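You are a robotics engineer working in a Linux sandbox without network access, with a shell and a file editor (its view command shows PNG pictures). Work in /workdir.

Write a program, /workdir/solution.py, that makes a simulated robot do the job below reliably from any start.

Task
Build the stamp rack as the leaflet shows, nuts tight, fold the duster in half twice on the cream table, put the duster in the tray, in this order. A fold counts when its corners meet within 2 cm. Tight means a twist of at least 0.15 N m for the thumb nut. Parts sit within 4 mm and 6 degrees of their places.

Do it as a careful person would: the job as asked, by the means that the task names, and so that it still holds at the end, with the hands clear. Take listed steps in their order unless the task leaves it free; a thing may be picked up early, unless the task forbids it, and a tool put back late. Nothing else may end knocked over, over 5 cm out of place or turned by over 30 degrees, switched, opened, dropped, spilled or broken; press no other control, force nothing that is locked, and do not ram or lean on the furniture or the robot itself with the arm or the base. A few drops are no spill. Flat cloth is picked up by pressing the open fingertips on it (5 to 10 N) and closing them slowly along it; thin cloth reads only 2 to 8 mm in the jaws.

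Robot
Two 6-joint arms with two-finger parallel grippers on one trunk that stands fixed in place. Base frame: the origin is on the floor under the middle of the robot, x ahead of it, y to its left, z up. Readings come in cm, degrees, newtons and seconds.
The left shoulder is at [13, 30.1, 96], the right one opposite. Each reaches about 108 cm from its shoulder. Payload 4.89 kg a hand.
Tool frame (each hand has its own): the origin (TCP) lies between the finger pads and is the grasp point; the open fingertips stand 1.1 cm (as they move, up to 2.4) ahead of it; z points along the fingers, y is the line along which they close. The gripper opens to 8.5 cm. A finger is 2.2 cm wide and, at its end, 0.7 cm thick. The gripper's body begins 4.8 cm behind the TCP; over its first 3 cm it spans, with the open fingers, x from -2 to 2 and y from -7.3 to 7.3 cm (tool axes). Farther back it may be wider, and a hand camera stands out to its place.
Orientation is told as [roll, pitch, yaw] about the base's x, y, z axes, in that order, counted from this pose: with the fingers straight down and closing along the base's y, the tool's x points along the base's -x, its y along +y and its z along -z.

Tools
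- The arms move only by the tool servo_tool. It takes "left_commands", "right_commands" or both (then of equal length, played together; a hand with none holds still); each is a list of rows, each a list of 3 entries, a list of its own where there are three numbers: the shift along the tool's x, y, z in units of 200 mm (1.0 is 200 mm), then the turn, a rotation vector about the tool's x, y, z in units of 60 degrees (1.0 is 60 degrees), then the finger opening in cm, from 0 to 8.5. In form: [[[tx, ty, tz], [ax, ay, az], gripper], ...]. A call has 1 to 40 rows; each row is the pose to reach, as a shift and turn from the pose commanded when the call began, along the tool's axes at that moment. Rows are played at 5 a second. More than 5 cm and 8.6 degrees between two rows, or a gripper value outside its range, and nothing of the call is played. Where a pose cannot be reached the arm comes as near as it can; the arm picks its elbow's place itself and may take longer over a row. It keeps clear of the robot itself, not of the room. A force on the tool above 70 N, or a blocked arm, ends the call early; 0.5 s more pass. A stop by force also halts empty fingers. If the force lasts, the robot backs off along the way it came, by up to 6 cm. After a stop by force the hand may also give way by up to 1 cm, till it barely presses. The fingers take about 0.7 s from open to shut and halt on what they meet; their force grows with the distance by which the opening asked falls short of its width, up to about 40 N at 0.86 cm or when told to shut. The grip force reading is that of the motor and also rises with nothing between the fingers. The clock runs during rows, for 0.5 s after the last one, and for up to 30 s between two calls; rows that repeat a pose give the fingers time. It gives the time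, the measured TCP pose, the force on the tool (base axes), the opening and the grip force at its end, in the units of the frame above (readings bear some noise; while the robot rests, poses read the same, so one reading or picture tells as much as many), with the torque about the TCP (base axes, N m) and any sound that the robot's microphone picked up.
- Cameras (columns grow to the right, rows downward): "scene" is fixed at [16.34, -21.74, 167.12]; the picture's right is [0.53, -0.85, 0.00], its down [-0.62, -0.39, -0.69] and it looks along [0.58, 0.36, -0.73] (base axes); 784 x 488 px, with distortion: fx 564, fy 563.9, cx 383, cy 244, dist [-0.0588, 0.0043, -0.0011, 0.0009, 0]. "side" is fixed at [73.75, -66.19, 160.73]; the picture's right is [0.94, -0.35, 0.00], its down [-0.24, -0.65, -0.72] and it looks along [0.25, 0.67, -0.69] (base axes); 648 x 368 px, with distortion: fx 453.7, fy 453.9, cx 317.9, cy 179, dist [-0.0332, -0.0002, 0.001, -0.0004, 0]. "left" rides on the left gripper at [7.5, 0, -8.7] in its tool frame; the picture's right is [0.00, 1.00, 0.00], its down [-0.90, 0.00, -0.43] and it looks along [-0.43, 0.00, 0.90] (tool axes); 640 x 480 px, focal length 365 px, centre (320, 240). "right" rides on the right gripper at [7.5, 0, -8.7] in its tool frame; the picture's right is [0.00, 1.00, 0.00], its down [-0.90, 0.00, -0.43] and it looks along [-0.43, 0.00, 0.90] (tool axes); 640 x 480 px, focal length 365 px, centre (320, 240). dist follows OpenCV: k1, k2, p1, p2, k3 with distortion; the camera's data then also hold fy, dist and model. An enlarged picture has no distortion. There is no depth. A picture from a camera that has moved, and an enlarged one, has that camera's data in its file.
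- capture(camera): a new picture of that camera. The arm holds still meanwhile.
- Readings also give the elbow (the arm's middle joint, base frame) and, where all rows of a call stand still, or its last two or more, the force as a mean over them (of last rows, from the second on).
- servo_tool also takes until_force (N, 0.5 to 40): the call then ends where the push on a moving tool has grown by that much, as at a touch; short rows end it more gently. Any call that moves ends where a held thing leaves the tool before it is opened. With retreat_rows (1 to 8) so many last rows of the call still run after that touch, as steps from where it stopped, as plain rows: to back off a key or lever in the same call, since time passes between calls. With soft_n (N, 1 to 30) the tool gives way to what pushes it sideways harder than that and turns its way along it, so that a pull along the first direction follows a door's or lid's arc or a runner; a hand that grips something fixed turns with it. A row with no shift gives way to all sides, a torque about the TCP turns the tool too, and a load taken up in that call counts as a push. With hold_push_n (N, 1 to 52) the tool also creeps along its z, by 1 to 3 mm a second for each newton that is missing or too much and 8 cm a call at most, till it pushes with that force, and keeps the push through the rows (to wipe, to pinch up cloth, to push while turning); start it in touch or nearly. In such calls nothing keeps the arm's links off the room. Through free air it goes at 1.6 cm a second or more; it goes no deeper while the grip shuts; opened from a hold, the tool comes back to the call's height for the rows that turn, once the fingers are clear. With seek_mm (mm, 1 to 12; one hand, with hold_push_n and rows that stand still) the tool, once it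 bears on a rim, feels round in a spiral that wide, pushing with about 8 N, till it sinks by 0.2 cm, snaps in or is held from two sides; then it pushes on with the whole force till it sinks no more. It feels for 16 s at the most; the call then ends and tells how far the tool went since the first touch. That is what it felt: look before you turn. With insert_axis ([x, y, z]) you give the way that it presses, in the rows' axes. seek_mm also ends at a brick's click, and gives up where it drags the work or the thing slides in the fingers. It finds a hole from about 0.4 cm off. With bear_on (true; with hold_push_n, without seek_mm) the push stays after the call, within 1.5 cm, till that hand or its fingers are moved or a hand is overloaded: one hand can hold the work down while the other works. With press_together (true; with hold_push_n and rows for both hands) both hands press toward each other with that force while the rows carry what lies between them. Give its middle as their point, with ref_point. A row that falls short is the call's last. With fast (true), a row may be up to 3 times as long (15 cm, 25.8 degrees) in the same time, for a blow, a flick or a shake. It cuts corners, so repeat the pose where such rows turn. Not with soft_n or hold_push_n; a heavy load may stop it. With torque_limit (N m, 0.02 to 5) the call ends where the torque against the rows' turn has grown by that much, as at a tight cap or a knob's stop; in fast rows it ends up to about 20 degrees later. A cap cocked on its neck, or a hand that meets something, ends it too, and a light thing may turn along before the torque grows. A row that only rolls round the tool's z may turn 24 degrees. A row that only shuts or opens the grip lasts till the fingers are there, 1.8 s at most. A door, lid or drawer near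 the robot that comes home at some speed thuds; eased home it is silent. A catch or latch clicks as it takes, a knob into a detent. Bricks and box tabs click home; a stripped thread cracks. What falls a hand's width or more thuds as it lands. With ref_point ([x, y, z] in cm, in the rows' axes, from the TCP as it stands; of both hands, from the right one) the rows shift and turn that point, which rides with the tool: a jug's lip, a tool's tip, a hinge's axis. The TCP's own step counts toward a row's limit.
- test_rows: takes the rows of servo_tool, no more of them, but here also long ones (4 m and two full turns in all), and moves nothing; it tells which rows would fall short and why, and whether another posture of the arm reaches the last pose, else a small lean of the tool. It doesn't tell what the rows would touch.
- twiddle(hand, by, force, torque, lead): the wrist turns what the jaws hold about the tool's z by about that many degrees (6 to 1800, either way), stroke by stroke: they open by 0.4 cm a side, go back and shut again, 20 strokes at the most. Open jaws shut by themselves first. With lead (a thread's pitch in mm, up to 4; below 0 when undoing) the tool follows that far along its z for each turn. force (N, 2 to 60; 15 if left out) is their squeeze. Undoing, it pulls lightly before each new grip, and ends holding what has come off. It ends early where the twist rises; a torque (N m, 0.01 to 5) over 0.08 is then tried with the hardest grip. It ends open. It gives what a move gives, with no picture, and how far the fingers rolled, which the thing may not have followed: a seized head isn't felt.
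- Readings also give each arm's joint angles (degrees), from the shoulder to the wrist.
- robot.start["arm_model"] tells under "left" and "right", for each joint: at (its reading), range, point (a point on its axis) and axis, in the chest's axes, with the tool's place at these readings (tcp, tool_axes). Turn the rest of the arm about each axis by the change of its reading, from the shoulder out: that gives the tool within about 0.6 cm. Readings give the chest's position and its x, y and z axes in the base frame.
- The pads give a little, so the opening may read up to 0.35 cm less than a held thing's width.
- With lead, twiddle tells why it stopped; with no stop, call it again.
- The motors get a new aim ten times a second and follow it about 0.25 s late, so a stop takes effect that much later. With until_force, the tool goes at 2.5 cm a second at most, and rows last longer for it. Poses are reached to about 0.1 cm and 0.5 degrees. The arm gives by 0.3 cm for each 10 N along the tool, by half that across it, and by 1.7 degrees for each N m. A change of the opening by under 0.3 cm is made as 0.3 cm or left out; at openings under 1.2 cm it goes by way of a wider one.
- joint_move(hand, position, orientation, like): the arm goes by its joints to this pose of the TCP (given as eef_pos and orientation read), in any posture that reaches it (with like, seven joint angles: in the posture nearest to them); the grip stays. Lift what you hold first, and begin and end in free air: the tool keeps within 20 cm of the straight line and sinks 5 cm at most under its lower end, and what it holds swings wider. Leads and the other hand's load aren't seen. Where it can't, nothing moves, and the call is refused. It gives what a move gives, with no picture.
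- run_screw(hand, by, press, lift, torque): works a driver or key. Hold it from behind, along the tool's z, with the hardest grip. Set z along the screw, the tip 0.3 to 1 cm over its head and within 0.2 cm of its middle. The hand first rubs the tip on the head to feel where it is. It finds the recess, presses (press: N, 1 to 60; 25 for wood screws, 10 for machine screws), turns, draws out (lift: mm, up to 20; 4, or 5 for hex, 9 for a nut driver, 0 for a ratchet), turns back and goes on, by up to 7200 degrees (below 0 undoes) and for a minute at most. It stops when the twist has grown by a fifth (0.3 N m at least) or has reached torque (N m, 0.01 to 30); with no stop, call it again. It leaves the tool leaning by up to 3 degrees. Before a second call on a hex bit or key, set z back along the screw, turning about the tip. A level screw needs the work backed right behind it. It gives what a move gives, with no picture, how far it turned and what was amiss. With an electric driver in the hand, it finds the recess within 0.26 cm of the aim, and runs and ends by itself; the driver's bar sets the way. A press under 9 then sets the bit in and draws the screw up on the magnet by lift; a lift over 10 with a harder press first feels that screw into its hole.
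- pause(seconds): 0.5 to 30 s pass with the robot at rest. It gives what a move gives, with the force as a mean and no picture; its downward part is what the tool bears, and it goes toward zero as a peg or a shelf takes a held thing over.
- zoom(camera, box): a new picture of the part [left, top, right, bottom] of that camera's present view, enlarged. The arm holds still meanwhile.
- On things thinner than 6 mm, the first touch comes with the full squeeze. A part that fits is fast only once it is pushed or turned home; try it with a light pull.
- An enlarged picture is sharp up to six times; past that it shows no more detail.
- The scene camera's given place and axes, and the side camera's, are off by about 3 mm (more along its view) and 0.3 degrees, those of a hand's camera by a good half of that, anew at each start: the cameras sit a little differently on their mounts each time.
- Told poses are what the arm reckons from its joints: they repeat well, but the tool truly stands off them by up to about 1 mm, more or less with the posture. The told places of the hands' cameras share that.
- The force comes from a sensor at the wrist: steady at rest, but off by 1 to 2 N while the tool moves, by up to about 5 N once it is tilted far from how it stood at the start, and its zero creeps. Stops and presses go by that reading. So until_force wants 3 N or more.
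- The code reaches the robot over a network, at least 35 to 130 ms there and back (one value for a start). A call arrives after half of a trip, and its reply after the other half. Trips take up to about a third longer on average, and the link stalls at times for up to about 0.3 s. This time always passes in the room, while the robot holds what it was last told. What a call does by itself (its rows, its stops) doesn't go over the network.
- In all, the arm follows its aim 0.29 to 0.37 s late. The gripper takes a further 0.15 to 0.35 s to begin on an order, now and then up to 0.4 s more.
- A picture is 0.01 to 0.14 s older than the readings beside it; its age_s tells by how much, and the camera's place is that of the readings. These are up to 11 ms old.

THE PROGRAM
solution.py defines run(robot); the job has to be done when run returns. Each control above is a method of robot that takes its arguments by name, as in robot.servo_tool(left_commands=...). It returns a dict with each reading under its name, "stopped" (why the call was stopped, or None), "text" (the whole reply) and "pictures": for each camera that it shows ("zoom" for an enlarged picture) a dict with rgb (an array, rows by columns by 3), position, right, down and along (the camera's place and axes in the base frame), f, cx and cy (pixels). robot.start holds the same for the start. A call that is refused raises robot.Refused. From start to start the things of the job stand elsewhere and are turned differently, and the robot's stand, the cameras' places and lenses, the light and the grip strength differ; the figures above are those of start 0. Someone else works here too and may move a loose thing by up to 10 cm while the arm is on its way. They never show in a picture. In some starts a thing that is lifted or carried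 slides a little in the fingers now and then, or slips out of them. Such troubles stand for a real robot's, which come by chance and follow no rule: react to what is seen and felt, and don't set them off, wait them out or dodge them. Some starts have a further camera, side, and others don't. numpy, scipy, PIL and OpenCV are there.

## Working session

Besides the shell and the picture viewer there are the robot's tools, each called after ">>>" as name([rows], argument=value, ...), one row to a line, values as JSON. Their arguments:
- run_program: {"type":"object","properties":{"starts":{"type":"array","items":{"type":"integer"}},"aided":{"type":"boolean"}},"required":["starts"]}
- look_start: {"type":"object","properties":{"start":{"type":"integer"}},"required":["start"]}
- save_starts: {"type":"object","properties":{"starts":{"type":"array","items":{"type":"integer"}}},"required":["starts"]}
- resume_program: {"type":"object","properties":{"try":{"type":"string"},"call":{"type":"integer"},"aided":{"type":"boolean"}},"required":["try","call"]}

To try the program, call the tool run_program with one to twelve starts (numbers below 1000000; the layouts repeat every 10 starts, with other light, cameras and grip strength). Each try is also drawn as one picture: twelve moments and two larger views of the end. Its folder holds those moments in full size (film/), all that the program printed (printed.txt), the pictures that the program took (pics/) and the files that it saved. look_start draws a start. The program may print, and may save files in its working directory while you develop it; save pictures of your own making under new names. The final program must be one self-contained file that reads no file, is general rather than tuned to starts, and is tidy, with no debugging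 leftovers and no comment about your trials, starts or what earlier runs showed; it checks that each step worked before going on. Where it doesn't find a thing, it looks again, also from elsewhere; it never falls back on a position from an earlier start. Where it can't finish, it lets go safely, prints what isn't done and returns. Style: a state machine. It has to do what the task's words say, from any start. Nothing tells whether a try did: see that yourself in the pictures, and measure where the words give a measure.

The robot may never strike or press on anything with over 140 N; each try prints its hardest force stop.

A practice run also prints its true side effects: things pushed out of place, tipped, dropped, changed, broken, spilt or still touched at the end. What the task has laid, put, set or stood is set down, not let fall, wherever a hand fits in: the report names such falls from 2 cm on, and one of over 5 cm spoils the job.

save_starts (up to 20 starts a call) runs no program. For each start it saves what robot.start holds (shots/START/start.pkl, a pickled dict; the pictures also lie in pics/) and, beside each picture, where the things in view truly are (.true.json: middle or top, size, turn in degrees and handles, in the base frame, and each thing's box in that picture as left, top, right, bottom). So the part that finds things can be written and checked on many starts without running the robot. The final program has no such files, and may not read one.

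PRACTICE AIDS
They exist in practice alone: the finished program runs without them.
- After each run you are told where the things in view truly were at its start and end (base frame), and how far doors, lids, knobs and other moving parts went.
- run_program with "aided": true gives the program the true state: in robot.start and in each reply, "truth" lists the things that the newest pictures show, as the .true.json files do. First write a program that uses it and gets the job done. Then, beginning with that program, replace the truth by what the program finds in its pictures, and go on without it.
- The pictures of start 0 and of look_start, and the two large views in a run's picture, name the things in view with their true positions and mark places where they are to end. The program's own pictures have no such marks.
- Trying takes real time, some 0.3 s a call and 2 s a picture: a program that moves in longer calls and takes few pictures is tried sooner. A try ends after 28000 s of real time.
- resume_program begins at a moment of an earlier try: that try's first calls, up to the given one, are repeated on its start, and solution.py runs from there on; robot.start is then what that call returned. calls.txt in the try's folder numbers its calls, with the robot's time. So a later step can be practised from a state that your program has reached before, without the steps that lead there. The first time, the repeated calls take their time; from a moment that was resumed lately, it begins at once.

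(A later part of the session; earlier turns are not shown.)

>>> run_program(starts=[130,131,132,133,134,135,136,137,138,139], aided=true)

```text
start 130: the program ran to its end; ended at 664 s after 327 calls; force stops 0; side effects: duster is still touched; picture: runs/041_start130/film.png
truly, at the start (base frame, cm): stamp rack base middle [90.7, 48.0, 75.1], turned -90.0 degrees; small ink pad middle [90.5, 68.0, 74.8], turned -90.0 degrees; rack post middle [81.5, 69.0, 80.0], turned -90.0 degrees; rack post middle [81.5, 51.0, 80.0], turned -90.0 degrees; slotted bar middle [67.5, 60.0, 76.9], turned -90.0 degrees; round stamp middle [80.5, 60.0, 78.5], turned -90.0 degrees; round stamp middle [73.7, 43.9, 76.9], turned -76.0 degrees; round stamp middle [80.5, 64.6, 78.5], turned -90.0 degrees; thumb nut middle [62.2, 51.2, 74.7], turned -169.0 degrees; stamp knob middle [87.6, 62.7, 75.1], turned -34.0 degrees; stamp knob middle [74.0, 60.0, 76.7], turned 90.0 degrees; stamp knob middle [76.1, 52.8, 76.7], turned -120.0 degrees; duster middle [82.4, 24.0, 75.9], its own corners [[76.5, 17.2, 74.1], [73.1, 26.1, 75.0], [86.7, 27.1, 74.1], [90.4, 15.4, 74.1]], 32% lying open; cream table top [98.5, 29.0, 74.0], turned -90.0 degrees; duster tray top [82.2, -10.0, 74.4], turned -65.0 degrees; tray middle [82.2, -10.0, 75.2], turned -65.0 degrees
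truly, at the end (base frame, cm): stamp rack base middle [90.7, 48.0, 75.1], turned -90.0 degrees; small ink pad middle [90.5, 68.0, 74.8], turned -90.0 degrees; rack post middle [81.5, 69.0, 80.0], turned -90.0 degrees; rack post middle [81.5, 51.0, 80.0], turned -90.0 degrees; slotted bar middle [67.5, 60.0, 76.9], turned -90.0 degrees; round stamp middle [80.5, 60.0, 78.5], turned -90.0 degrees; round stamp middle [66.3, 84.1, 76.9], turned -79.0 degrees; round stamp middle [80.5, 64.6, 78.5], turned -90.0 degrees; thumb nut middle [62.2, 51.2, 74.7], turned -169.0 degrees; stamp knob middle [87.6, 62.7, 75.1], turned -34.0 degrees; stamp knob middle [74.0, 60.0, 76.7], turned 90.0 degrees; stamp knob middle [76.1, 52.8, 76.7], turned -120.0 degrees; duster middle [73.1, 23.0, 101.4], its own corners [[72.3, 15.8, 93.0], [73.5, 46.3, 104.5], [72.2, 30.0, 86.2], [73.4, 2.1, 102.1]], 18% lying open; cream table top [98.5, 29.0, 74.0], turned -90.0 degrees; duster tray top [82.2, -10.0, 74.4], turned -65.0 degrees; stamp parts board middle [74.5, 60.0, 75.3], turned -90.0 degrees
[28 37s] >> view 0 268 20.8x17.5 [ 9.6 12.3 13.7 14.  14.2 20.4]
[91 169s] >> view 0 771 33.8x24.7 [22.3 24.7 29.6 32.7 37.9 39.9]
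[94 174s] >> spread: the hand cannot get at the duster there
[101 188s] >> view 0 771 33.7x24.7 [22.3 24.7 29.6 32.7 37.9 39.9]
[206 415s] >> view 0 779 34.7x24.7 [23.2 24.5 29.5 32.9 37.7 40.6]
[230 458s] >> view 0 663 32.4x23.8 [16.4 22.6 27.9 28.7 31.6 36.6]
[254 499s] >> view 0 771 32.7x24.5 [21.8 22.9 26.1 29.1 33.9 37. ]
[327 664s] >> LIMIT
[327 664s] >> END real 1413 pics 105

start 131: the program ran to its end; ended at 328 s after 163 calls; force stops 0; side effects: none; picture: runs/041_start131/film.png
truly, at the start (base frame, cm): stamp rack base middle [95.4, 47.2, 75.1], turned -90.0 degrees; small ink pad middle [97.6, 65.9, 74.8], turned -70.0 degrees; rack post middle [86.5, 64.0, 80.0], turned -90.0 degrees; rack post middle [86.5, 46.0, 80.0], turned -90.0 degrees; slotted bar middle [72.5, 55.0, 76.9], turned -90.0 degrees; round stamp middle [85.5, 55.0, 78.5], turned -90.0 degrees; round stamp middle [78.8, 63.8, 78.5], turned 44.0 degrees; round stamp middle [85.5, 59.6, 78.5], turned -90.0 degrees; thumb nut middle [74.1, 39.8, 74.7], turned 69.0 degrees; thumb nut middle [85.4, 39.1, 74.7], turned -44.0 degrees; stamp knob middle [97.0, 71.2, 75.1], turned 21.0 degrees; stamp knob middle [79.0, 55.0, 76.7], turned 90.0 degrees; stamp knob middle [65.2, 52.0, 75.1], turned -142.0 degrees; duster middle [83.2, 11.2, 75.8], its own corners [[77.2, 2.0, 74.1], [75.5, 13.2, 75.9], [88.6, 15.6, 74.1], [93.4, 7.1, 74.4]], 29% lying open; cream table top [103.5, 24.0, 74.0], turned -90.0 degrees; duster tray top [81.7, -15.4, 74.4], turned -84.0 degrees
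truly, at the end (base frame, cm): stamp rack base middle [95.4, 47.2, 75.1], turned -90.0 degrees; small ink pad middle [97.6, 65.9, 74.8], turned -70.0 degrees; rack post middle [86.5, 64.0, 80.0], turned -90.0 degrees; rack post middle [86.5, 46.0, 80.0], turned -90.0 degrees; slotted bar middle [72.5, 55.0, 76.9], turned -90.0 degrees; round stamp middle [85.5, 55.0, 78.5], turned -90.0 degrees; round stamp middle [78.8, 63.8, 78.5], turned 44.0 degrees; round stamp middle [85.5, 59.6, 78.5], turned -90.0 degrees; thumb nut middle [71.3, 79.0, 74.7], turned -15.0 degrees; thumb nut middle [75.5, 79.0, 74.7], turned -138.0 degrees; stamp knob middle [97.0, 71.2, 75.1], turned 21.0 degrees; stamp knob middle [79.0, 55.0, 76.7], turned 90.0 degrees; stamp knob middle [65.2, 52.0, 75.1], turned -142.0 degrees; duster middle [84.4, -13.8, 74.8], its own corners [[81.0, -23.3, 74.5], [80.8, -23.1, 75.3], [81.3, -23.3, 74.9], [80.5, -23.7, 74.7]], 27% lying open; cream table top [103.5, 24.0, 74.0], turned -90.0 degrees; duster tray top [81.7, -15.4, 74.4], turned -84.0 degrees
[35 65s] >> lift_duster: the duster is not in the fingers
[40 75s] >> view 0 239 18.3x17.6 [10.6 11.3 13.7 16.5 18.1 18.9]
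[101 196s] >> view 24 845 35.5x24.5 [24.2 24.5 33.8 35.5 41.8 42.9]
[111 214s] >> smoothed 24 845 35.4x24.5 [24.5 24.5 34.5 35.5 42.5 42.9]
[128 260s] >> strip 423 36.0x12.5 [ 0.7  1.4 35.3 35.3 35.3 35.3]
[145 291s] >> packet 217 17.9x12.7 [0.6 0.7 0.7 0.9 1.1 1.4]
[162 325s] >> tray 218 17.8x12.8 [0.5 0.7 0.7 0.8 0.9 0.9]
[163 328s] >> The job is done.
[163 328s] >> END real 763 pics 49

start 132: the program ran to its end; ended at 316 s after 180 calls; force stops 0; side effects: duster is still touched; picture: runs/041_start132/film.png
truly, at the start (base frame, cm): stamp rack base middle [94.9, 41.6, 75.1], turned -91.0 degrees; small ink pad middle [89.6, 62.4, 74.8], turned -101.0 degrees; rack post middle [81.5, 64.0, 80.0], turned -90.0 degrees; rack post middle [81.5, 46.0, 80.0], turned -90.0 degrees; slotted bar middle [67.5, 55.0, 76.9], turned -90.0 degrees; round stamp middle [80.5, 55.0, 78.5], turned -90.0 degrees; round stamp middle [86.8, 53.0, 75.4], turned -180.0 degrees; round stamp middle [80.5, 59.6, 78.5], turned -90.0 degrees; thumb nut middle [71.3, 68.7, 75.2], turned 179.0 degrees; thumb nut middle [88.4, 72.0, 74.7], turned -73.0 degrees; stamp knob middle [76.8, 43.4, 76.7], turned 3.0 degrees; stamp knob middle [74.0, 55.0, 76.7], turned 90.0 degrees; stamp knob middle [60.2, 53.9, 75.1], turned 81.0 degrees; duster middle [86.0, 9.7, 76.0], its own corners [[78.9, 2.6, 74.1], [79.4, 14.1, 76.5], [92.1, 12.5, 74.1], [92.6, 1.4, 74.2]], 29% lying open; cream table top [98.5, 24.0, 74.0], turned -90.0 degrees; duster tray top [77.7, -13.9, 74.4], turned -51.0 degrees
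truly, at the end (base frame, cm): stamp rack base middle [94.9, 41.6, 75.1], turned -91.0 degrees; small ink pad middle [89.6, 62.4, 74.8], turned -101.0 degrees; rack post middle [81.5, 64.0, 80.0], turned -90.0 degrees; rack post middle [81.5, 46.0, 80.0], turned -90.0 degrees; slotted bar middle [67.5, 55.0, 76.9], turned -90.0 degrees; round stamp middle [80.5, 55.0, 78.5], turned -90.0 degrees; round stamp middle [86.8, 53.0, 75.4], turned -180.0 degrees; round stamp middle [80.5, 59.6, 78.5], turned -90.0 degrees; thumb nut middle [71.3, 68.7, 75.2], turned 179.0 degrees; thumb nut middle [88.4, 72.0, 74.7], turned -73.0 degrees; stamp knob middle [76.8, 43.4, 76.7], turned 3.0 degrees; stamp knob middle [74.0, 55.0, 76.7], turned 90.0 degrees; stamp knob middle [60.2, 53.9, 75.1], turned 81.0 degrees; duster middle [63.5, 23.1, 74.7], its own corners [[57.8, 7.3, 74.1], [66.9, 39.3, 78.4], [56.4, 40.5, 73.2], [56.9, 5.0, 74.5]], 48% lying open; cream table top [98.5, 24.0, 74.0], turned -90.0 degrees; duster tray top [77.7, -13.9, 74.4], turned -51.0 degrees
[168 304s] >> set_duster_down: the hand stopped on its way (out of reach)
[170 306s] >> set_duster_down: the hand stopped on its way (out of reach)
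[172 308s] >> set_duster_down: the hand stopped on its way (out of reach)
[174 310s] >> set_duster_down: the hand stopped on its way (out of reach)
[176 312s] >> give_up: the hand stopped on its way (out of reach)
[178 314s] >> give_up: the hand stopped on its way (out of reach)
[180 316s] >> give_up: the hand stopped on its way (out of reach)
[180 316s] >> Not done: fold the duster twice, put the duster in the tray.
[180 316s] >> END real 792 pics 36

start 133: the program ran to its end; ended at 587 s after 279 calls; force stops 0; side effects: none; picture: runs/041_start133/film.png
truly, at the start (base frame, cm): stamp rack base middle [98.6, 39.3, 75.1], turned -97.0 degrees; small ink pad middle [95.9, 57.0, 74.8], turned -95.0 degrees; rack post middle [86.5, 59.0, 80.0], turned -90.0 degrees; rack post middle [86.5, 41.0, 80.0], turned -90.0 degrees; slotted bar middle [72.5, 50.0, 76.9], turned -90.0 degrees; round stamp middle [85.5, 50.0, 78.5], turned -90.0 degrees; round stamp middle [75.9, 35.8, 76.9], turned -66.0 degrees; round stamp middle [85.5, 54.6, 78.5], turned -90.0 degrees; thumb nut middle [88.6, 34.5, 74.7], turned 10.0 degrees; thumb nut middle [79.2, 63.9, 75.2], turned -6.0 degrees; stamp knob middle [82.5, 31.0, 75.1], turned 129.0 degrees; stamp knob middle [79.0, 50.0, 76.7], turned 90.0 degrees; stamp knob middle [94.5, 63.5, 75.1], turned 15.0 degrees; duster middle [92.5, 12.8, 75.7], its own corners [[87.4, 2.7, 74.1], [84.5, 14.2, 76.2], [95.0, 18.3, 74.1], [104.7, 8.1, 74.5]], 36% lying open; cream table top [103.5, 19.0, 74.0], turned -90.0 degrees; duster tray top [85.1, -16.9, 74.4], turned -79.0 degrees
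truly, at the end (base frame, cm): stamp rack base middle [98.6, 39.3, 75.1], turned -97.0 degrees; small ink pad middle [95.9, 57.0, 74.8], turned -95.0 degrees; rack post middle [86.5, 59.0, 80.0], turned -90.0 degrees; rack post middle [86.5, 41.0, 80.0], turned -90.0 degrees; slotted bar middle [72.5, 50.0, 76.9], turned -90.0 degrees; round stamp middle [85.5, 50.0, 78.5], turned -90.0 degrees; round stamp middle [71.3, 74.1, 76.9], turned -154.0 degrees; round stamp middle [85.5, 54.6, 78.5], turned -90.0 degrees; thumb nut middle [75.5, 73.9, 74.7], turned -74.0 degrees; thumb nut middle [79.2, 63.9, 75.2], turned -6.0 degrees; stamp knob middle [79.8, 73.6, 75.1], turned 122.0 degrees; stamp knob middle [79.0, 50.0, 76.7], turned 90.0 degrees; stamp knob middle [94.5, 63.5, 75.1], turned 15.0 degrees; duster middle [88.1, -14.9, 74.9], its own corners [[84.7, -24.4, 74.6], [84.2, -24.1, 75.1], [84.7, -24.6, 75.1], [84.4, -24.1, 74.5]], 26% lying open; cream table top [103.5, 19.0, 74.0], turned -90.0 degrees; duster tray top [85.1, -16.9, 74.4], turned -79.0 degrees
[61 111s] >> view 0 254 20.9x16.1 [ 6.   7.3 10.4 11.5 14.4 14.8]
[162 330s] >> view 0 765 33.0x24.8 [17.2 24.6 28.9 29.9 33.7 38. ]
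[221 459s] >> view 24 810 35.1x24.7 [21.8 23.6 34.1 35.3 39.8 43. ]
[227 477s] >> smoothed 24 810 35.2x24.7 [22.  24.  34.2 35.4 40.2 43.1]
[244 522s] >> strip 417 35.8x12.4 [ 0.9  1.2 34.4 35.1 35.3 36. ]
[261 552s] >> packet 216 17.9x12.9 [0.6 0.8 0.9 1.1 1.1 1.3]
[278 585s] >> tray 206 17.6x12.8 [0.4 0.5 0.6 0.7 0.8 0.8]
[279 587s] >> The job is done.
[279 587s] >> END real 1282 pics 81

start 134: the program ran to its end; ended at 320 s after 170 calls; force stops 0; side effects: none; picture: runs/041_start134/film.png
truly, at the start (base frame, cm): stamp rack base middle [95.8, 41.4, 75.1], turned -93.0 degrees; small ink pad middle [98.2, 61.9, 74.8], turned -83.0 degrees; rack post middle [86.5, 59.0, 80.0], turned -90.0 degrees; rack post middle [86.5, 41.0, 80.0], turned -90.0 degrees; slotted bar middle [72.5, 50.0, 76.9], turned -90.0 degrees; round stamp middle [85.5, 50.0, 78.5], turned -90.0 degrees; round stamp middle [99.4, 65.4, 76.4], turned 156.0 degrees; round stamp middle [85.5, 54.6, 78.5], turned -90.0 degrees; thumb nut middle [82.4, 41.0, 76.3], turned 107.0 degrees; thumb nut middle [64.9, 44.5, 74.7], turned -92.0 degrees; stamp knob middle [87.4, 36.5, 75.1], turned -120.0 degrees; stamp knob middle [79.0, 50.0, 76.7], turned 90.0 degrees; stamp knob middle [72.8, 29.5, 75.2], turned -137.0 degrees; duster middle [86.4, 9.7, 75.6], its own corners [[81.6, 0.6, 74.1], [77.9, 10.7, 74.1], [91.4, 14.9, 74.1], [97.9, 7.7, 74.4]], 33% lying open; cream table top [103.5, 19.0, 74.0], turned -90.0 degrees; duster tray top [86.6, -19.5, 74.4], turned -107.0 degrees
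truly, at the end (base frame, cm): stamp rack base middle [95.8, 41.4, 75.1], turned -93.0 degrees; small ink pad middle [98.2, 61.9, 74.8], turned -83.0 degrees; rack post middle [86.5, 59.0, 80.0], turned -90.0 degrees; rack post middle [86.5, 41.0, 80.0], turned -90.0 degrees; slotted bar middle [72.5, 50.0, 76.9], turned -90.0 degrees; round stamp middle [85.5, 50.0, 78.5], turned -90.0 degrees; round stamp middle [99.4, 65.4, 76.4], turned 156.0 degrees; round stamp middle [85.5, 54.6, 78.5], turned -90.0 degrees; thumb nut middle [82.4, 41.0, 76.3], turned 107.0 degrees; thumb nut middle [64.9, 44.5, 74.7], turned -92.0 degrees; stamp knob middle [71.3, 73.4, 75.1], turned 132.0 degrees; stamp knob middle [79.0, 50.0, 76.7], turned 90.0 degrees; stamp knob middle [75.4, 73.0, 75.2], turned -137.0 degrees; duster middle [90.2, -19.5, 74.8], its own corners [[83.2, -26.8, 74.7], [82.9, -26.5, 74.7], [83.4, -26.6, 74.5], [83.1, -26.5, 75.1]], 26% lying open; cream table top [103.5, 19.0, 74.0], turned -90.0 degrees; duster tray top [86.6, -19.5, 74.4], turned -107.0 degrees
[45 62s] >> view 0 267 20.6x18.9 [ 9.7 10.8 14.1 17.3 17.8 20.2]
[108 192s] >> view 24 842 35.6x24.5 [24.  24.2 34.3 35.6 42.1 42.8]
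[118 211s] >> smoothed 24 843 35.6x24.5 [24.4 24.5 34.7 35.6 42.6 43.1]
[135 252s] >> strip 424 35.9x12.5 [ 0.7  1.2 35.4 35.4 35.5 35.6]
[152 283s] >> packet 219 18.0x12.8 [0.5 0.5 0.5 0.7 1.1 1.1]
[169 317s] >> tray 215 17.8x12.8 [0.3 0.4 0.4 0.5 0.5 0.7]
[170 320s] >> The job is done.
[170 320s] >> END real 656 pics 59

start 135: the program ran to its end; ended at 299 s after 152 calls; force stops 0; side effects: none; picture: runs/041_start135/film.png
truly, at the start (base frame, cm): stamp rack base middle [91.3, 39.4, 75.1], turned -89.0 degrees; small ink pad middle [92.0, 58.9, 74.8], turned -76.0 degrees; rack post middle [81.5, 59.0, 80.0], turned -90.0 degrees; rack post middle [81.5, 41.0, 80.0], turned -90.0 degrees; slotted bar middle [67.5, 50.0, 76.9], turned -90.0 degrees; round stamp middle [80.5, 50.0, 78.5], turned -90.0 degrees; round stamp middle [85.2, 36.6, 75.6], turned -54.0 degrees; round stamp middle [80.5, 54.6, 78.5], turned -90.0 degrees; thumb nut middle [73.3, 64.3, 74.7], turned 36.0 degrees; thumb nut middle [95.7, 61.8, 74.7], turned -127.0 degrees; stamp knob middle [74.6, 31.4, 75.1], turned 179.0 degrees; stamp knob middle [74.0, 50.0, 76.7], turned 90.0 degrees; stamp knob middle [90.6, 52.9, 75.1], turned 164.0 degrees; duster middle [81.3, 7.0, 75.7], its own corners [[70.6, 1.3, 74.1], [73.6, 13.3, 75.0], [87.1, 8.0, 74.1], [81.7, -0.1, 76.6]], 34% lying open; cream table top [98.5, 19.0, 74.0], turned -90.0 degrees; duster tray top [78.1, -20.2, 74.4], turned -84.0 degrees
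truly, at the end (base frame, cm): stamp rack base middle [92.1, 39.6, 75.1], turned -88.0 degrees; small ink pad middle [92.0, 58.9, 74.8], turned -76.0 degrees; rack post middle [81.5, 59.0, 80.0], turned -90.0 degrees; rack post middle [81.5, 41.0, 80.0], turned -90.0 degrees; slotted bar middle [67.5, 50.0, 76.9], turned -90.0 degrees; round stamp middle [80.5, 50.0, 78.5], turned -90.0 degrees; round stamp middle [86.0, 37.1, 75.6], turned -41.0 degrees; round stamp middle [80.5, 54.6, 78.5], turned -90.0 degrees; thumb nut middle [73.3, 64.3, 74.7], turned 36.0 degrees; thumb nut middle [95.7, 61.8, 74.7], turned -127.0 degrees; stamp knob middle [70.3, 74.1, 75.1], turned 178.0 degrees; stamp knob middle [74.0, 50.0, 76.7], turned 90.0 degrees; stamp knob middle [90.6, 52.9, 75.1], turned 164.0 degrees; duster middle [80.5, -18.6, 74.8], its own corners [[77.4, -28.1, 74.5], [77.8, -28.0, 75.7], [77.8, -28.3, 74.9], [77.3, -28.5, 74.6]], 27% lying open; cream table top [98.5, 19.0, 74.0], turned -90.0 degrees; duster tray top [78.1, -20.2, 74.4], turned -84.0 degrees
[37 55s] >> view 0 269 19.8x18.8 [10.1 11.5 12.4 14.5 15.7 17.8]
[100 188s] >> view 24 746 35.4x23.0 [19.6 21.9 32.4 35.6 38.7 40.8]
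[117 231s] >> strip 422 36.1x12.5 [ 0.8  0.9 35.2 35.2 35.3 35.3]
[134 262s] >> packet 213 17.7x12.6 [0.6 0.6 0.8 1.  1.4 1.4]
[151 297s] >> tray 215 17.6x12.9 [0.4 0.6 0.6 0.9 1.3 1.3]
[152 299s] >> The job is done.
[152 299s] >> END real 723 pics 50

start 136: the program ran to its end; ended at 382 s after 189 calls; force stops 0; side effects: none; picture: runs/041_start136/film.png
truly, at the start (base frame, cm): stamp rack base middle [92.4, 40.3, 75.1], turned -77.0 degrees; small ink pad middle [91.9, 64.5, 74.8], turned -65.0 degrees; rack post middle [81.5, 64.0, 80.0], turned -90.0 degrees; rack post middle [81.5, 46.0, 80.0], turned -90.0 degrees; slotted bar middle [67.5, 55.0, 76.9], turned -90.0 degrees; round stamp middle [80.5, 55.0, 78.5], turned -90.0 degrees; round stamp middle [69.5, 72.3, 76.9], turned 36.0 degrees; round stamp middle [80.5, 59.6, 78.5], turned -90.0 degrees; thumb nut middle [75.0, 64.5, 76.3], turned 90.0 degrees; thumb nut middle [77.7, 35.4, 74.7], turned -25.0 degrees; stamp knob middle [76.5, 72.7, 75.1], turned 9.0 degrees; stamp knob middle [74.0, 55.0, 76.7], turned 90.0 degrees; stamp knob middle [90.6, 69.9, 75.2], turned -154.0 degrees; duster middle [83.9, 16.7, 75.8], its own corners [[79.1, 6.0, 74.1], [74.8, 15.0, 74.7], [89.9, 22.7, 74.1], [93.0, 15.7, 74.1]], 31% lying open; cream table top [98.5, 24.0, 74.0], turned -90.0 degrees; duster tray top [78.1, -15.1, 74.4], turned -103.0 degrees
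truly, at the end (base frame, cm): stamp rack base middle [92.4, 40.3, 75.1], turned -77.0 degrees; small ink pad middle [91.9, 64.5, 74.8], turned -65.0 degrees; rack post middle [81.5, 64.0, 80.0], turned -90.0 degrees; rack post middle [81.5, 46.0, 80.0], turned -90.0 degrees; slotted bar middle [67.5, 55.0, 76.9], turned -90.0 degrees; round stamp middle [80.5, 55.0, 78.5], turned -90.0 degrees; round stamp middle [69.5, 72.3, 76.9], turned 36.0 degrees; round stamp middle [80.5, 59.6, 78.5], turned -90.0 degrees; thumb nut middle [75.0, 64.5, 76.3], turned 90.0 degrees; thumb nut middle [66.3, 78.9, 74.7], turned -12.0 degrees; stamp knob middle [76.5, 72.7, 75.1], turned 9.0 degrees; stamp knob middle [74.0, 55.0, 76.7], turned 90.0 degrees; stamp knob middle [90.6, 69.9, 75.2], turned -154.0 degrees; duster middle [81.3, -14.4, 74.8], its own corners [[75.7, -22.8, 74.8], [74.6, -22.3, 74.6], [74.6, -22.5, 74.5], [75.6, -22.4, 75.2]], 27% lying open; cream table top [98.5, 24.0, 74.0], turned -90.0 degrees; duster tray top [78.1, -15.1, 74.4], turned -103.0 degrees
[24 35s] >> view 0 265 22.0x17.9 [ 7.7 10.  16.9 17.  18.2 19.9]
[127 251s] >> view 24 834 35.5x24.7 [23.6 24.7 35.  35.5 42.7 42.8]
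[137 272s] >> smoothed 24 836 36.0x24.6 [23.8 24.8 34.6 35.1 42.4 42.5]
[154 314s] >> strip 423 36.2x12.5 [ 0.7  0.9 35.1 35.2 35.7 35.8]
[171 345s] >> packet 218 17.8x12.7 [0.5 0.6 0.6 0.7 0.8 0.9]
[188 379s] >> tray 219 17.7x13.0 [0.2 0.6 1.2 1.2 1.2 1.2]
[189 382s] >> The job is done.
[189 382s] >> END real 827 pics 57

start 137: the program ran to its end; ended at 311 s after 150 calls; force stops 0; side effects: none; picture: runs/041_start137/film.png
truly, at the start (base frame, cm): stamp rack base middle [91.1, 51.8, 75.1], turned -93.0 degrees; small ink pad middle [90.8, 69.1, 74.8], turned -94.0 degrees; rack post middle [81.5, 69.0, 80.0], turned -90.0 degrees; rack post middle [81.5, 51.0, 80.0], turned -90.0 degrees; slotted bar middle [67.5, 60.0, 76.9], turned -90.0 degrees; round stamp middle [80.5, 60.0, 78.5], turned -90.0 degrees; round stamp middle [61.3, 59.9, 76.9], turned 66.0 degrees; round stamp middle [80.5, 64.6, 78.5], turned -90.0 degrees; thumb nut middle [93.1, 76.1, 74.7], turned 141.0 degrees; thumb nut middle [82.5, 54.9, 76.3], turned 74.0 degrees; stamp knob middle [78.8, 43.3, 75.1], turned 36.0 degrees; stamp knob middle [74.0, 60.0, 76.7], turned 90.0 degrees; stamp knob middle [77.8, 77.2, 75.1], turned -104.0 degrees; duster middle [85.2, 24.9, 75.8], its own corners [[79.4, 17.8, 74.1], [76.5, 26.5, 74.6], [91.5, 30.0, 74.1], [90.5, 14.0, 74.1]], 33% lying open; cream table top [98.5, 29.0, 74.0], turned -90.0 degrees; duster tray top [80.0, -9.5, 74.4], turned -87.0 degrees
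truly, at the end (base frame, cm): stamp rack base middle [91.1, 51.8, 75.1], turned -93.0 degrees; small ink pad middle [90.8, 69.1, 74.8], turned -94.0 degrees; rack post middle [81.5, 69.0, 80.0], turned -90.0 degrees; rack post middle [81.5, 51.0, 80.0], turned -90.0 degrees; slotted bar middle [67.5, 60.0, 76.9], turned -90.0 degrees; round stamp middle [80.5, 60.0, 78.5], turned -90.0 degrees; round stamp middle [61.3, 59.9, 76.9], turned 66.0 degrees; round stamp middle [80.5, 64.6, 78.5], turned -90.0 degrees; thumb nut middle [93.1, 76.1, 74.7], turned 141.0 degrees; thumb nut middle [82.5, 54.9, 76.3], turned 74.0 degrees; stamp knob middle [68.0, 84.3, 75.2], turned 58.0 degrees; stamp knob middle [74.0, 60.0, 76.7], turned 90.0 degrees; stamp knob middle [77.8, 77.2, 75.1], turned -104.0 degrees; duster middle [83.2, -8.3, 74.8], its own corners [[79.7, -17.6, 74.8], [78.7, -17.9, 74.7], [78.9, -17.6, 74.5], [79.2, -17.4, 75.1]], 27% lying open; cream table top [98.5, 29.0, 74.0], turned -90.0 degrees; duster tray top [80.0, -9.5, 74.4], turned -87.0 degrees
[24 36s] >> view 0 263 20.5x17.5 [ 9.2 11.7 15.4 16.  17.2 18.8]
[88 179s] >> view 24 846 35.5x24.9 [24.1 24.4 35.2 35.5 42.7 43.1]
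[98 202s] >> smoothed 24 847 35.5x25.0 [24.2 24.4 35.1 35.5 42.7 43.1]
[115 240s] >> strip 425 36.1x12.5 [ 0.7  1.1 35.4 35.6 35.6 35.8]
[132 273s] >> packet 220 17.9x12.8 [0.5 0.6 0.6 0.8 0.9 0.9]
[149 308s] >> tray 217 17.7x13.0 [0.4 0.6 0.7 0.8 0.9 1. ]
[150 311s] >> The job is done.
[150 311s] >> END real 689 pics 47

start 138: the program ran to its end; ended at 582 s after 266 calls; force stops 0; side effects: duster is still touched; picture: runs/041_start138/film.png
truly, at the start (base frame, cm): stamp rack base middle [94.6, 53.1, 75.1], turned -90.0 degrees; small ink pad middle [90.1, 70.1, 74.8], turned -88.0 degrees; rack post middle [81.5, 74.0, 80.0], turned -90.0 degrees; rack post middle [81.5, 56.0, 80.0], turned -90.0 degrees; slotted bar middle [67.5, 65.0, 76.9], turned -90.0 degrees; round stamp middle [80.5, 65.0, 78.5], turned -90.0 degrees; round stamp middle [76.0, 50.6, 76.9], turned -86.0 degrees; round stamp middle [80.5, 69.6, 78.5], turned -90.0 degrees; thumb nut middle [91.9, 79.8, 74.7], turned -64.0 degrees; thumb nut middle [60.9, 66.4, 74.7], turned 48.0 degrees; stamp knob middle [68.1, 79.3, 75.1], turned 76.0 degrees; stamp knob middle [74.0, 65.0, 76.7], turned 90.0 degrees; stamp knob middle [84.4, 82.6, 75.1], turned -4.0 degrees; duster middle [78.7, 22.1, 76.0], its own corners [[72.4, 17.9, 74.1], [71.4, 27.4, 75.8], [83.4, 24.0, 74.1], [86.2, 13.7, 74.1]], 31% lying open; cream table top [98.5, 34.0, 74.0], turned -90.0 degrees; duster tray top [76.2, -5.1, 74.4], turned -70.0 degrees
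truly, at the end (base frame, cm): stamp rack base middle [94.6, 53.1, 75.1], turned -90.0 degrees; small ink pad middle [90.1, 70.1, 74.8], turned -88.0 degrees; rack post middle [81.5, 74.0, 80.0], turned -90.0 degrees; rack post middle [81.5, 56.0, 80.0], turned -90.0 degrees; slotted bar middle [67.5, 65.0, 76.9], turned -90.0 degrees; round stamp middle [80.5, 65.0, 78.5], turned -90.0 degrees; round stamp middle [66.3, 88.8, 76.9], turned -178.0 degrees; round stamp middle [80.5, 69.6, 78.5], turned -90.0 degrees; thumb nut middle [91.9, 79.8, 74.7], turned -64.0 degrees; thumb nut middle [60.9, 66.4, 74.7], turned 48.0 degrees; stamp knob middle [68.1, 79.3, 75.1], turned 76.0 degrees; stamp knob middle [74.0, 65.0, 76.7], turned 90.0 degrees; stamp knob middle [84.4, 82.6, 75.1], turned -4.0 degrees; duster middle [73.6, 31.5, 89.1], its own corners [[73.7, 50.2, 94.1], [75.6, 17.8, 85.0], [73.2, 13.0, 82.2], [73.5, 47.8, 82.1]], 14% lying open; cream table top [98.5, 34.0, 74.0], turned -90.0 degrees; duster tray top [76.2, -5.1, 74.4], turned -70.0 degrees
[83 158s] >> spread: the duster is not in the fingers
[93 186s] >> view 0 211 17.2x16.4 [ 8.2  8.2  8.3  8.4 14.2 16.3]
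[104 215s] >> catch_corner: nothing large and red is in sight
[112 237s] >> view 0 208 16.7x16.7 [ 7.4  7.4  7.5  8.5 13.1 14.7]
[188 395s] >> catch_corner: the duster does not hang by a corner
[196 416s] >> view 0 155 20.4x13.5 [ 2.   5.3  9.2  9.5 13.4 13.4]
[257 552s] >> view 20 678 34.9x21.5 [13.3 19.9 33.5 35.2 37.5 38.5]
[266 582s] >> LIMIT
[266 582s] >> END real 1401 pics 83

start 139: the program ran to its end; ended at 617 s after 293 calls; force stops 0; side effects: none; picture: runs/041_start139/film.png
truly, at the start (base frame, cm): stamp rack base middle [93.0, 42.6, 75.1], turned -104.0 degrees; small ink pad middle [90.2, 64.3, 74.8], turned -74.0 degrees; rack post middle [81.5, 64.0, 80.0], turned -90.0 degrees; rack post middle [81.5, 46.0, 80.0], turned -90.0 degrees; slotted bar middle [67.5, 55.0, 76.9], turned -90.0 degrees; round stamp middle [80.5, 55.0, 78.5], turned -90.0 degrees; round stamp middle [74.0, 39.4, 76.9], turned 53.0 degrees; round stamp middle [80.5, 59.6, 78.5], turned -90.0 degrees; thumb nut middle [77.6, 65.6, 76.3], turned 49.0 degrees; thumb nut middle [88.7, 73.3, 74.7], turned 46.0 degrees; stamp knob middle [81.2, 37.2, 75.1], turned 55.0 degrees; stamp knob middle [74.0, 55.0, 76.7], turned 90.0 degrees; stamp knob middle [99.5, 67.4, 75.1], turned -52.0 degrees; duster middle [86.3, 14.3, 75.4], its own corners [[81.3, 7.7, 74.1], [78.2, 16.0, 76.4], [91.7, 19.7, 74.1], [96.5, 11.2, 74.1]], 32% lying open; cream table top [98.5, 24.0, 74.0], turned -90.0 degrees; duster tray top [81.6, -14.3, 74.4], turned -73.0 degrees
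truly, at the end (base frame, cm): stamp rack base middle [93.0, 42.6, 75.1], turned -104.0 degrees; small ink pad middle [90.2, 64.3, 74.8], turned -74.0 degrees; rack post middle [81.5, 64.0, 80.0], turned -90.0 degrees; rack post middle [81.5, 46.0, 80.0], turned -90.0 degrees; slotted bar middle [67.5, 55.0, 76.9], turned -90.0 degrees; round stamp middle [80.5, 55.0, 78.5], turned -90.0 degrees; round stamp middle [66.4, 79.0, 76.9], turned -33.0 degrees; round stamp middle [80.5, 59.6, 78.5], turned -90.0 degrees; thumb nut middle [77.6, 65.6, 76.3], turned 49.0 degrees; thumb nut middle [88.7, 73.3, 74.7], turned 46.0 degrees; stamp knob middle [70.2, 78.9, 75.1], turned 57.0 degrees; stamp knob middle [74.0, 55.0, 76.7], turned 90.0 degrees; stamp knob middle [99.5, 67.4, 75.1], turned -52.0 degrees; duster middle [72.5, 21.2, 74.2], its own corners [[62.9, 39.5, 74.2], [59.3, 4.5, 74.7], [78.4, 4.2, 74.6], [81.8, 37.1, 76.1]], 87% lying open; cream table top [98.5, 24.0, 74.0], turned -90.0 degrees; duster tray top [81.6, -14.3, 74.4], turned -73.0 degrees
[29 51s] >> view 0 264 20.4x18.2 [ 9.2  9.8 14.2 15.6 15.9 19.1]
[131 275s] >> view 0 779 34.7x24.8 [22.7 24.8 29.7 33.6 38.2 40.6]
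[153 316s] >> view 0 686 32.5x22.9 [21.2 21.9 26.6 29.  34.3 36. ]
[175 359s] >> view 0 774 32.5x24.6 [19.  24.6 28.8 29.1 34.  38.1]
[197 399s] >> view 0 683 32.8x23.9 [20.  22.7 27.2 28.6 33.1 36.9]
[293 617s] >> LIMIT
[293 617s] >> END real 1400 pics 88
```

```bash
cd /workdir && export PYTHONPATH=$PYTHONPATH:/workdir && python3 seq.py 041; cat seq.py; grep -n "" runs/041_start132/log.txt | sed -n '1,400p' | grep -v "carry" | cut -c1-220 | sed -n '20,110p'
```

```text
041_start130 
  [28 37s] view 0 268 L(4,18,28,35) 34 R(1,18,31,39) 37 T41.9 J T34.1 
  [91 169s] view 0 771 |spread: the hand cannot get at the duster there| 
  [101 188s] view 0 771 L(3,19,27,35) 34 R(1,14,30,36) 35 T41.9 notJ L(3,18,30,37) 35 R(2,17,29,38) 37 T41.9 J T33.5 
  [206 415s] view 0 779 T28.1 
  [230 458s] view 0 663 T28.9 
  [254 499s] view 0 771 L(3,19,26,33) 31 R(4,12,31,34) 32 T41.7 L(3,18,30,35) 34 R(1,15,28,35) 34 T41.8 |LIMIT| |END real 1413 pics 105|
041_start131 
  [29 50s] view 0 237 |lift_duster: the duster is not in the fingers| 
  [40 75s] view 0 239 L(3,15,19,24) 22 R(1,17,32,38) 37 T41.9 J T33.0 
  [101 196s] view 24 845 |smoothed 24 845 35.4x24.5 | T32.4 |strip 423 36.0x12.5 | |packet 217 17.9x12.7 | |tray 218 17.8x12.8 | |The job is done.| |END real 763 pics 49|
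041_start132 
  [19 20s] view 0 244 L(4,14,18,19) miss L(4,14,17,19) 29 R(1,19,28,37) 35 T41.9 T33.5 
  [89 168s] view 20 695 T33.1 |strip 421 36.4x12.6 | |fold_twice: the duster's corners do not all lie together| |set_duster_down: the hand stopped on its way (stopped in row| |set_duster_down: the hand stopped on its way (out of reach)| |set_duster_down: the hand stopped on its way (out of reach)| |set_duster_down: the hand stopped on its way (out of reach)| |set_duster_down: the hand stopped on its way (out of reach)| |set_duster_down: the hand stopped on its way (out of reach)| |set_duster_down: the hand stopped on its way (out of reach)| |set_duster_down: the hand stopped on its way (out of reach)| |set_duster_down: the hand stopped on its way (out of reach)| |set_duster_down: the hand stopped on its way (out of reach)| |set_duster_down: the hand stopped on its way (out of reach)| |set_duster_down: the hand stopped on its way (out of reach)| |set_duster_down: the hand stopped on its way (out of reach)| |set_duster_down: the hand stopped on its way (out of reach)| |set_duster_down: the hand stopped on its way (out of reach)| |set_duster_down: the hand stopped on its way (out of reach)| |set_duster_down: the hand stopped on its way (out of reach)| |set_duster_down: the hand stopped on its way (out of reach)| |set_duster_down: the hand stopped on its way (out of reach)| |set_duster_down: the hand stopped on its way (out of reach)| |set_duster_down: the hand stopped on its way (out of reach)| |set_duster_down: the hand stopped on its way (out of reach)| |set_duster_down: the hand stopped on its way (out of reach)| |set_duster_down: the hand stopped on its way (out of reach)| |set_duster_down: the hand stopped on its way (out of reach)| |set_duster_down: the hand stopped on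 its way (out of reach)| |set_duster_down: the hand stopped on its way (out of reach)| |set_duster_down: the hand stopped on its way (out of reach)| |set_duster_down: the hand stopped on its way (out of reach)| |set_duster_down: the hand stopped on its way (out of reach)| |give_up: the hand stopped on its way (out of reach)| |give_up: the hand stopped on its way (out of reach)| |give_up: the hand stopped on its way (out of reach)| |Not done: fold the duster twice, put the duster in the tray.| |END real 792 pics 36|
041_start133 
  [38 64s] view 0 289 L(4,15,22,25) |catch_corner: the hand cannot get at the duster's lowest tip| 
  [61 111s] view 0 254 L(1,18,24,33) 32 R(1,18,28,37) 36 T41.9 notJ L(3,19,31,37) 36 R(4,17,28,36) 35 T41.8 J T34.4 
  [162 330s] view 0 765 L(4,21,30,34) 34 R(4,23,25,36) 35 T41.8 J T33.0 
  [221 459s] view 24 810 |smoothed 24 810 35.2x24.7 | T32.5 |strip 417 35.8x12.4 | |packet 216 17.9x12.9 | |tray 206 17.6x12.8 | |The job is done.| |END real 1282 pics 81|
041_start134 
  [45 62s] view 0 267 L(7,20,20,28) 26 R(1,14,33,39) 38 T41.9 J T33.8 
  [108 192s] view 24 842 |smoothed 24 843 35.6x24.5 | T32.5 |strip 424 35.9x12.5 | |packet 219 18.0x12.8 | |tray 215 17.8x12.8 | |The job is done.| |END real 656 pics 59|
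041_start135 
  [37 55s] view 0 269 L(3,16,23,31) 30 R(1,15,30,37) 36 T41.9 J T32.7 
  [100 188s] view 24 746 T32.1 |strip 422 36.1x12.5 | |packet 213 17.7x12.6 | |tray 215 17.6x12.9 | |The job is done.| |END real 723 pics 50|
041_start136 
  [24 35s] view 0 265 L(4,15,28,34) 33 R(2,19,27,37) 36 T41.9 notJ L(3,18,30,37) 35 R(1,16,29,36) 35 T41.9 J T34.5 
  [127 251s] view 24 834 |smoothed 24 836 36.0x24.6 | T33.2 |strip 423 36.2x12.5 | |packet 218 17.8x12.7 | |tray 219 17.7x13.0 | |The job is done.| |END real 827 pics 57|
041_start137 
  [24 36s] view 0 263 L(3,17,31,36) 35 R(2,21,28,38) 36 T41.9 J T34.8 
  [88 179s] view 24 846 |smoothed 24 847 35.5x25.0 | T32.4 |strip 425 36.1x12.5 | |packet 220 17.9x12.8 | |tray 217 17.7x13.0 | |The job is done.| |END real 689 pics 47|
041_start138 
  [36 48s] view 0 259 L(3,15,21,29) 28 R(1,16,30,39) 36 T41.9 J |spread: the duster is not in the fingers| 
  [93 186s] view 0 211 L(56,57,57,57) |catch_corner: nothing large and red is in sight| 
  [112 237s] view 0 208 L(5,7,25,27) 26 R(1,4,28,30) miss R(1,4,28,30) 28 L(3,4,28,29) 29 R(5,10,32,33) 32 T34.8 |catch_corner: the duster does not hang by a corner| 
  [196 416s] view 0 155 L(10,13,20,23) 21 R(3,17,28,35) 33 T41.9 J T32.1 
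  [257 552s] view 20 678 T32.3 |LIMIT| |END real 1401 pics 83|
041_start139 
  [29 51s] view 0 264 L(7,11,27,28) 27 R(3,17,27,34) 32 T41.8 L(3,19,30,37) 36 R(2,18,29,37) 36 T42.0 J T34.5 
  [131 275s] view 0 779 T29.5 
  [153 316s] view 0 686 T31.1 
  [175 359s] view 0 774 T28.0 
  [197 399s] view 0 683 L(4,18,28,34) 33 R(4,8,27,34) 33 T41.8 notJ L(2,19,29,36) 35 R(2,17,31,35) 34 T41.9 J T32.4 |LIMIT| |END real 1400 pics 88|
import sys,re,glob
for f in sorted(glob.glob(f'runs/{sys.argv[1]}*/log.txt')):
    out=[];on=False
    for l in open(f):
        l=l.rstrip();t=l.split('] ',1)[-1]
        if 'measure_table' in l: on=True
        if not on: continue
        if t.startswith('hang'): m=re.findall(r'\d+',t);out.append(t.split()[1][0].upper()+'('+','.join(m)+')')
        elif t.startswith('caught'): a=t.split();out.append(f'{float(a[2]):.0f}' if float(a[1])>.048 else 'miss')
        elif t.startswith('taut'): out.append('T'+t.split()[1][:4])
        elif t.startswith('hems'): a=t.split();out.append('J' if float(a[2])>float(a[1]) else 'notJ')
        elif t.startswith('>> view'): out.append('\n  '+l.split(']')[0]+'] '+' '.join(t.split()[1:4]))
        elif t.startswith('>>'): out.append('|'+t[3:].split('[')[0][:60]+'|')
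    print(f.split('/')[1],' '.join(out))
25:[37 57s] == catch_corner
27:[39 58s] hang left [4, 14, 17, 19]
28:[41 60s] #6 - ([[74.2, 12.4, 105.2], [76.6, 16.4, 133.2], [79.2, 14.0, 116.1], [61.1, 3.1, 110.6]], 0.25)
29:[43 62s] #7 - ([[76.8, 15.0, 105.0], [76.7, 16.4, 133.3], [79.2, 13.4, 116.1], [69.5, 8.8, 101.8]], 0.19)
30:[45 64s] #8 - ([[79.1, 11.4, 105.1], [76.7, 16.4, 133.3], [80.2, 12.6, 116.3], [71.4, 8.2, 100.9]], 0.15)
32:[47 73s] caught 0.25 28.88
35:[50 79s] == catch_corner
37:[52 82s] hang right [1, 19, 28, 37]
38:[55 91s] #9 - ([[80.7, 17.3, 112.9], [73.5, 7.4, 94.8], [77.9, 12.8, 102.6], [76.6, 11.8, 131.0]], 0.14)
39:[57 93s] #10 - ([[80.7, 17.4, 112.9], [73.8, 8.3, 94.6], [78.1, 13.4, 102.6], [76.6, 11.8, 131.0]], 0.14)
40:[59 95s] #11 - ([[80.6, 17.3, 112.9], [74.0, 8.5, 94.6], [78.2, 13.4, 102.6], [76.6, 11.8, 131.0]], 0.13)
42:[61 100s] caught 0.15 35.36
44:[63 111s] taut 41.90 1.75 41.61
46:[64 112s] == find_long_edge
47:[64 112s] last 23.00 2.80
51:[70 128s] #12 area 528 40.0x22.4 ([[65.5, 10.9, 74.1], [81.4, 41.4, 76.4], [73.1, 29.8, 74.1], [84.3, 0.5, 74.1]], 0.58)
52:[70 128s] == spread
53:[72 133s] #13 area 220 23.2x16.7 ([[65.5, 10.9, 74.1], [81.4, 41.4, 76.4], [73.1, 29.8, 74.1], [84.3, 0.5, 74.1]], 0.58)
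55:[74 136s] touch right [-0.4 -0.3  3.6] [ 0.03 -0.07  0.  ] [ 0.03  0.03 -0.07] [ 0.32 -1.16  0.  ]
56:[75 142s] pinched right 0.15 [-1.7 -0.9  8.2] [68.52 11.72 76.61] 2
59:[78 150s] taut 33.57 2.75 33.11
61:[79 150s] last 26.00 1.20
64:[82 159s] #14 - ([[84.3, 5.8, 75.1], [84.3, 40.1, 74.8], [73.8, 42.9, 76.9], [62.4, 10.7, 75.7]], 0.76)
65:[83 159s] #15 - ([[84.3, 5.8, 75.1], [84.3, 40.1, 74.8], [73.8, 42.9, 76.9], [62.4, 10.7, 75.7]], 0.76)
66:[83 159s] rel [0.  1.1 0.8] [-0.1  0.1  1.1]
67:[85 163s] #16 - ([[83.0, 5.6, 76.1], [83.7, 39.0, 75.9], [73.7, 43.1, 76.3], [62.7, 10.5, 75.7]], 0.79)
68:[86 163s] #17 - ([[83.0, 5.6, 76.1], [83.7, 39.0, 75.9], [73.7, 43.1, 76.3], [62.7, 10.5, 75.7]], 0.79)
69:[86 163s] rel [-0.6 -0.   1.9] [-1.4 -0.1  2.1]
71:[87 164s] == inspect_duster
72:[89 168s] #18 area 695 35.6x23.0 ([[83.0, 5.6, 76.1], [83.6, 39.3, 75.2], [73.8, 43.1, 76.2], [62.7, 10.5, 75.7]], 0.81)
73:[89 168s] >> view 20 695 35.6x23.0 [10.6 20.9 33.7 34.4 35.6 38.6]
74:[89 168s] == fold_once
75:[91 174s] #19 area 296 24.0x18.5 ([[83.0, 5.6, 76.1], [83.6, 39.3, 75.2], [73.8, 43.1, 76.2], [62.7, 10.5, 75.7]], 0.81)
76:[92 174s] #20 area 340 24.4x23.3 ([[83.0, 5.6, 76.1], [83.6, 39.3, 75.2], [73.8, 43.1, 76.2], [62.7, 10.5, 75.7]], 0.81)
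78:[94 177s] touch left [-0.3 -0.3  0.6] [ 0.04 -0.03  0.  ] [-0.02  0.05  0.07] [-0.03 -0.09  0.  ] right [ 0.2 -0.2  1.5] [0.01 0.03 0.  ] [ 0.03 -0.04  0.05] [-0.09  0.03  0.  ]
79:[95 187s] pinched left 0.53 [-0.7 -1.9  7.9] [84.3  38.18 76.66] 0 right 0.25 [-0.8 -0.4  7.3] [74.47  9.3  76.65] 0
82:[98 196s] taut 33.12 2.00 32.78
84:[99 197s] last 8.60 1.20
89:[106 212s] #21 area 421 36.4x12.6 ([[57.8, 7.2, 74.1], [66.9, 39.3, 78.4], [56.5, 40.4, 73.4], [56.9, 4.9, 74.5]], 0.48)
90:[106 212s] >> strip 421 36.4x12.6 [ 2.5 11.6 33.2 33.6 35.5 36. ]
91:[106 212s] ends [-1.53 -1.81] [35.72]
92:[106 212s] == fold_twice
94:[109 218s] #22 - ([[57.8, 7.2, 74.1], [66.9, 39.3, 78.4], [56.5, 40.4, 73.4], [56.9, 4.9, 74.5]], 0.48)
95:[111 222s] clamped 0 0.15 [4.8 0.7 2.9]
96:[112 222s] #23 - ([[57.8, 7.3, 74.1], [66.8, 39.3, 78.4], [56.5, 40.3, 75.7], [56.9, 4.9, 74.5]], 0.49)
97:[112 222s] >> fold_twice: the duster's corners do not all lie together
98:[112 222s] == set_duster_down
100:[115 229s] !! right hand out of reach, approached as far as the arm can: row 3 (row 3: the arm would meet the other arm; short by 0.9 cm and 0.0 degrees)
101:[115 229s] !! stopped in row 4 (left hand): the arm was blocked (arm near the other arm); the commanded pose is now the measured one
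102:[116 230s] >> set_duster_down: the hand stopped on its way (stopped in row 4 (left hand): the arm was blocked (arm near the other arm); the commanded pose is now the measured one)
103:[116 230s] == set_duster_down
104:[117 231s] !! right hand out of reach, approached as far as the arm can: row 3 (row 3: the arm would meet the other arm; short by 2.1 cm and 0.0 degrees)
105:[118 233s] >> set_duster_down: the hand stopped on its way (out of reach)
106:[118 233s] == set_duster_down
107:[119 234s] !! right hand out of reach, approached as far as the arm can: row 3 (row 3: the arm would meet the other arm; short by 2.3 cm and 0.0 degrees)
108:[120 236s] >> set_duster_down: the hand stopped on its way (out of reach)
109:[120 236s] == set_duster_down
110:[121 238s] !! right hand out of reach, approached as far as the arm can: row 3 (row 3: the arm would meet the other arm; short by 2.3 cm and 0.0 degrees)
111:[122 239s] >> set_duster_down: the hand stopped on its way (out of reach)
112:[122 239s] == set_duster_down
113:[123 241s] !! right hand out of reach, approached as far as the arm can: row 3 (row 3: the arm would meet the other arm; short by 2.3 cm and 0.0 degrees)
114:[124 242s] >> set_duster_down: the hand stopped on its way (out of reach)
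115:[124 242s] == set_duster_down
116:[125 244s] !! right hand out of reach, approached as far as the arm can: row 3 (row 3: the arm would meet the other arm; short by 2.3 cm and 0.0 degrees)
117:[126 245s] >> set_duster_down: the hand stopped on its way (out of reach)
118:[126 245s] == set_duster_down
119:[127 247s] !! right hand out of reach, approached as far as the arm can: row 3 (row 3: the arm would meet the other arm; short by 2.3 cm and 0.0 degrees)
120:[128 248s] >> set_duster_down: the hand stopped on its way (out of reach)
121:[128 248s] == set_duster_down
122:[129 250s] !! right hand out of reach, approached as far as the arm can: row 3 (row 3: the arm would meet the other arm; short by 2.3 cm and 0.0 degrees)
123:[130 252s] >> set_duster_down: the hand stopped on its way (out of reach)
124:[130 252s] == set_duster_down
125:[131 253s] !! right hand out of reach, approached as far as the arm can: row 3 (row 3: the arm would meet the other arm; short by 2.3 cm and 0.0 degrees)
126:[132 255s] >> set_duster_down: the hand stopped on its way (out of reach)
127:[132 255s] == set_duster_down
128:[133 256s] !! right hand out of reach, approached as far as the arm can: row 3 (row 3: the arm would meet the other arm; short by 2.3 cm and 0.0 degrees)
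129:[134 258s] >> set_duster_down: the hand stopped on its way (out of reach)
130:[134 258s] == set_duster_down
131:[135 259s] !! right hand out of reach, approached as far as the arm can: row 3 (row 3: the arm would meet the other arm; short by 2.3 cm and 0.0 degrees)
132:[136 261s] >> set_duster_down: the hand stopped on its way (out of reach)
133:[136 261s] == set_duster_down
134:[137 262s] !! right hand out of reach, approached as far as the arm can: row 3 (row 3: the arm would meet the other arm; short by 2.3 cm and 0.0 degrees)
135:[138 264s] >> set_duster_down: the hand stopped on its way (out of reach)
136:[138 264s] == set_duster_down
137:[139 265s] !! right hand out of reach, approached as far as the arm can: row 3 (row 3: the arm would meet the other arm; short by 2.3 cm and 0.0 degrees)
138:[140 267s] >> set_duster_down: the hand stopped on its way (out of reach)
139:[140 267s] == set_duster_down
140:[141 268s] !! right hand out of reach, approached as far as the arm can: row 3 (row 3: the arm would meet the other arm; short by 2.3 cm and 0.0 degrees)
141:[142 270s] >> set_duster_down: the hand stopped on its way (out of reach)
142:[142 270s] == set_duster_down
143:[143 272s] !! right hand out of reach, approached as far as the arm can: row 3 (row 3: the arm would meet the other arm; short by 2.3 cm and 0.0 degrees)
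```

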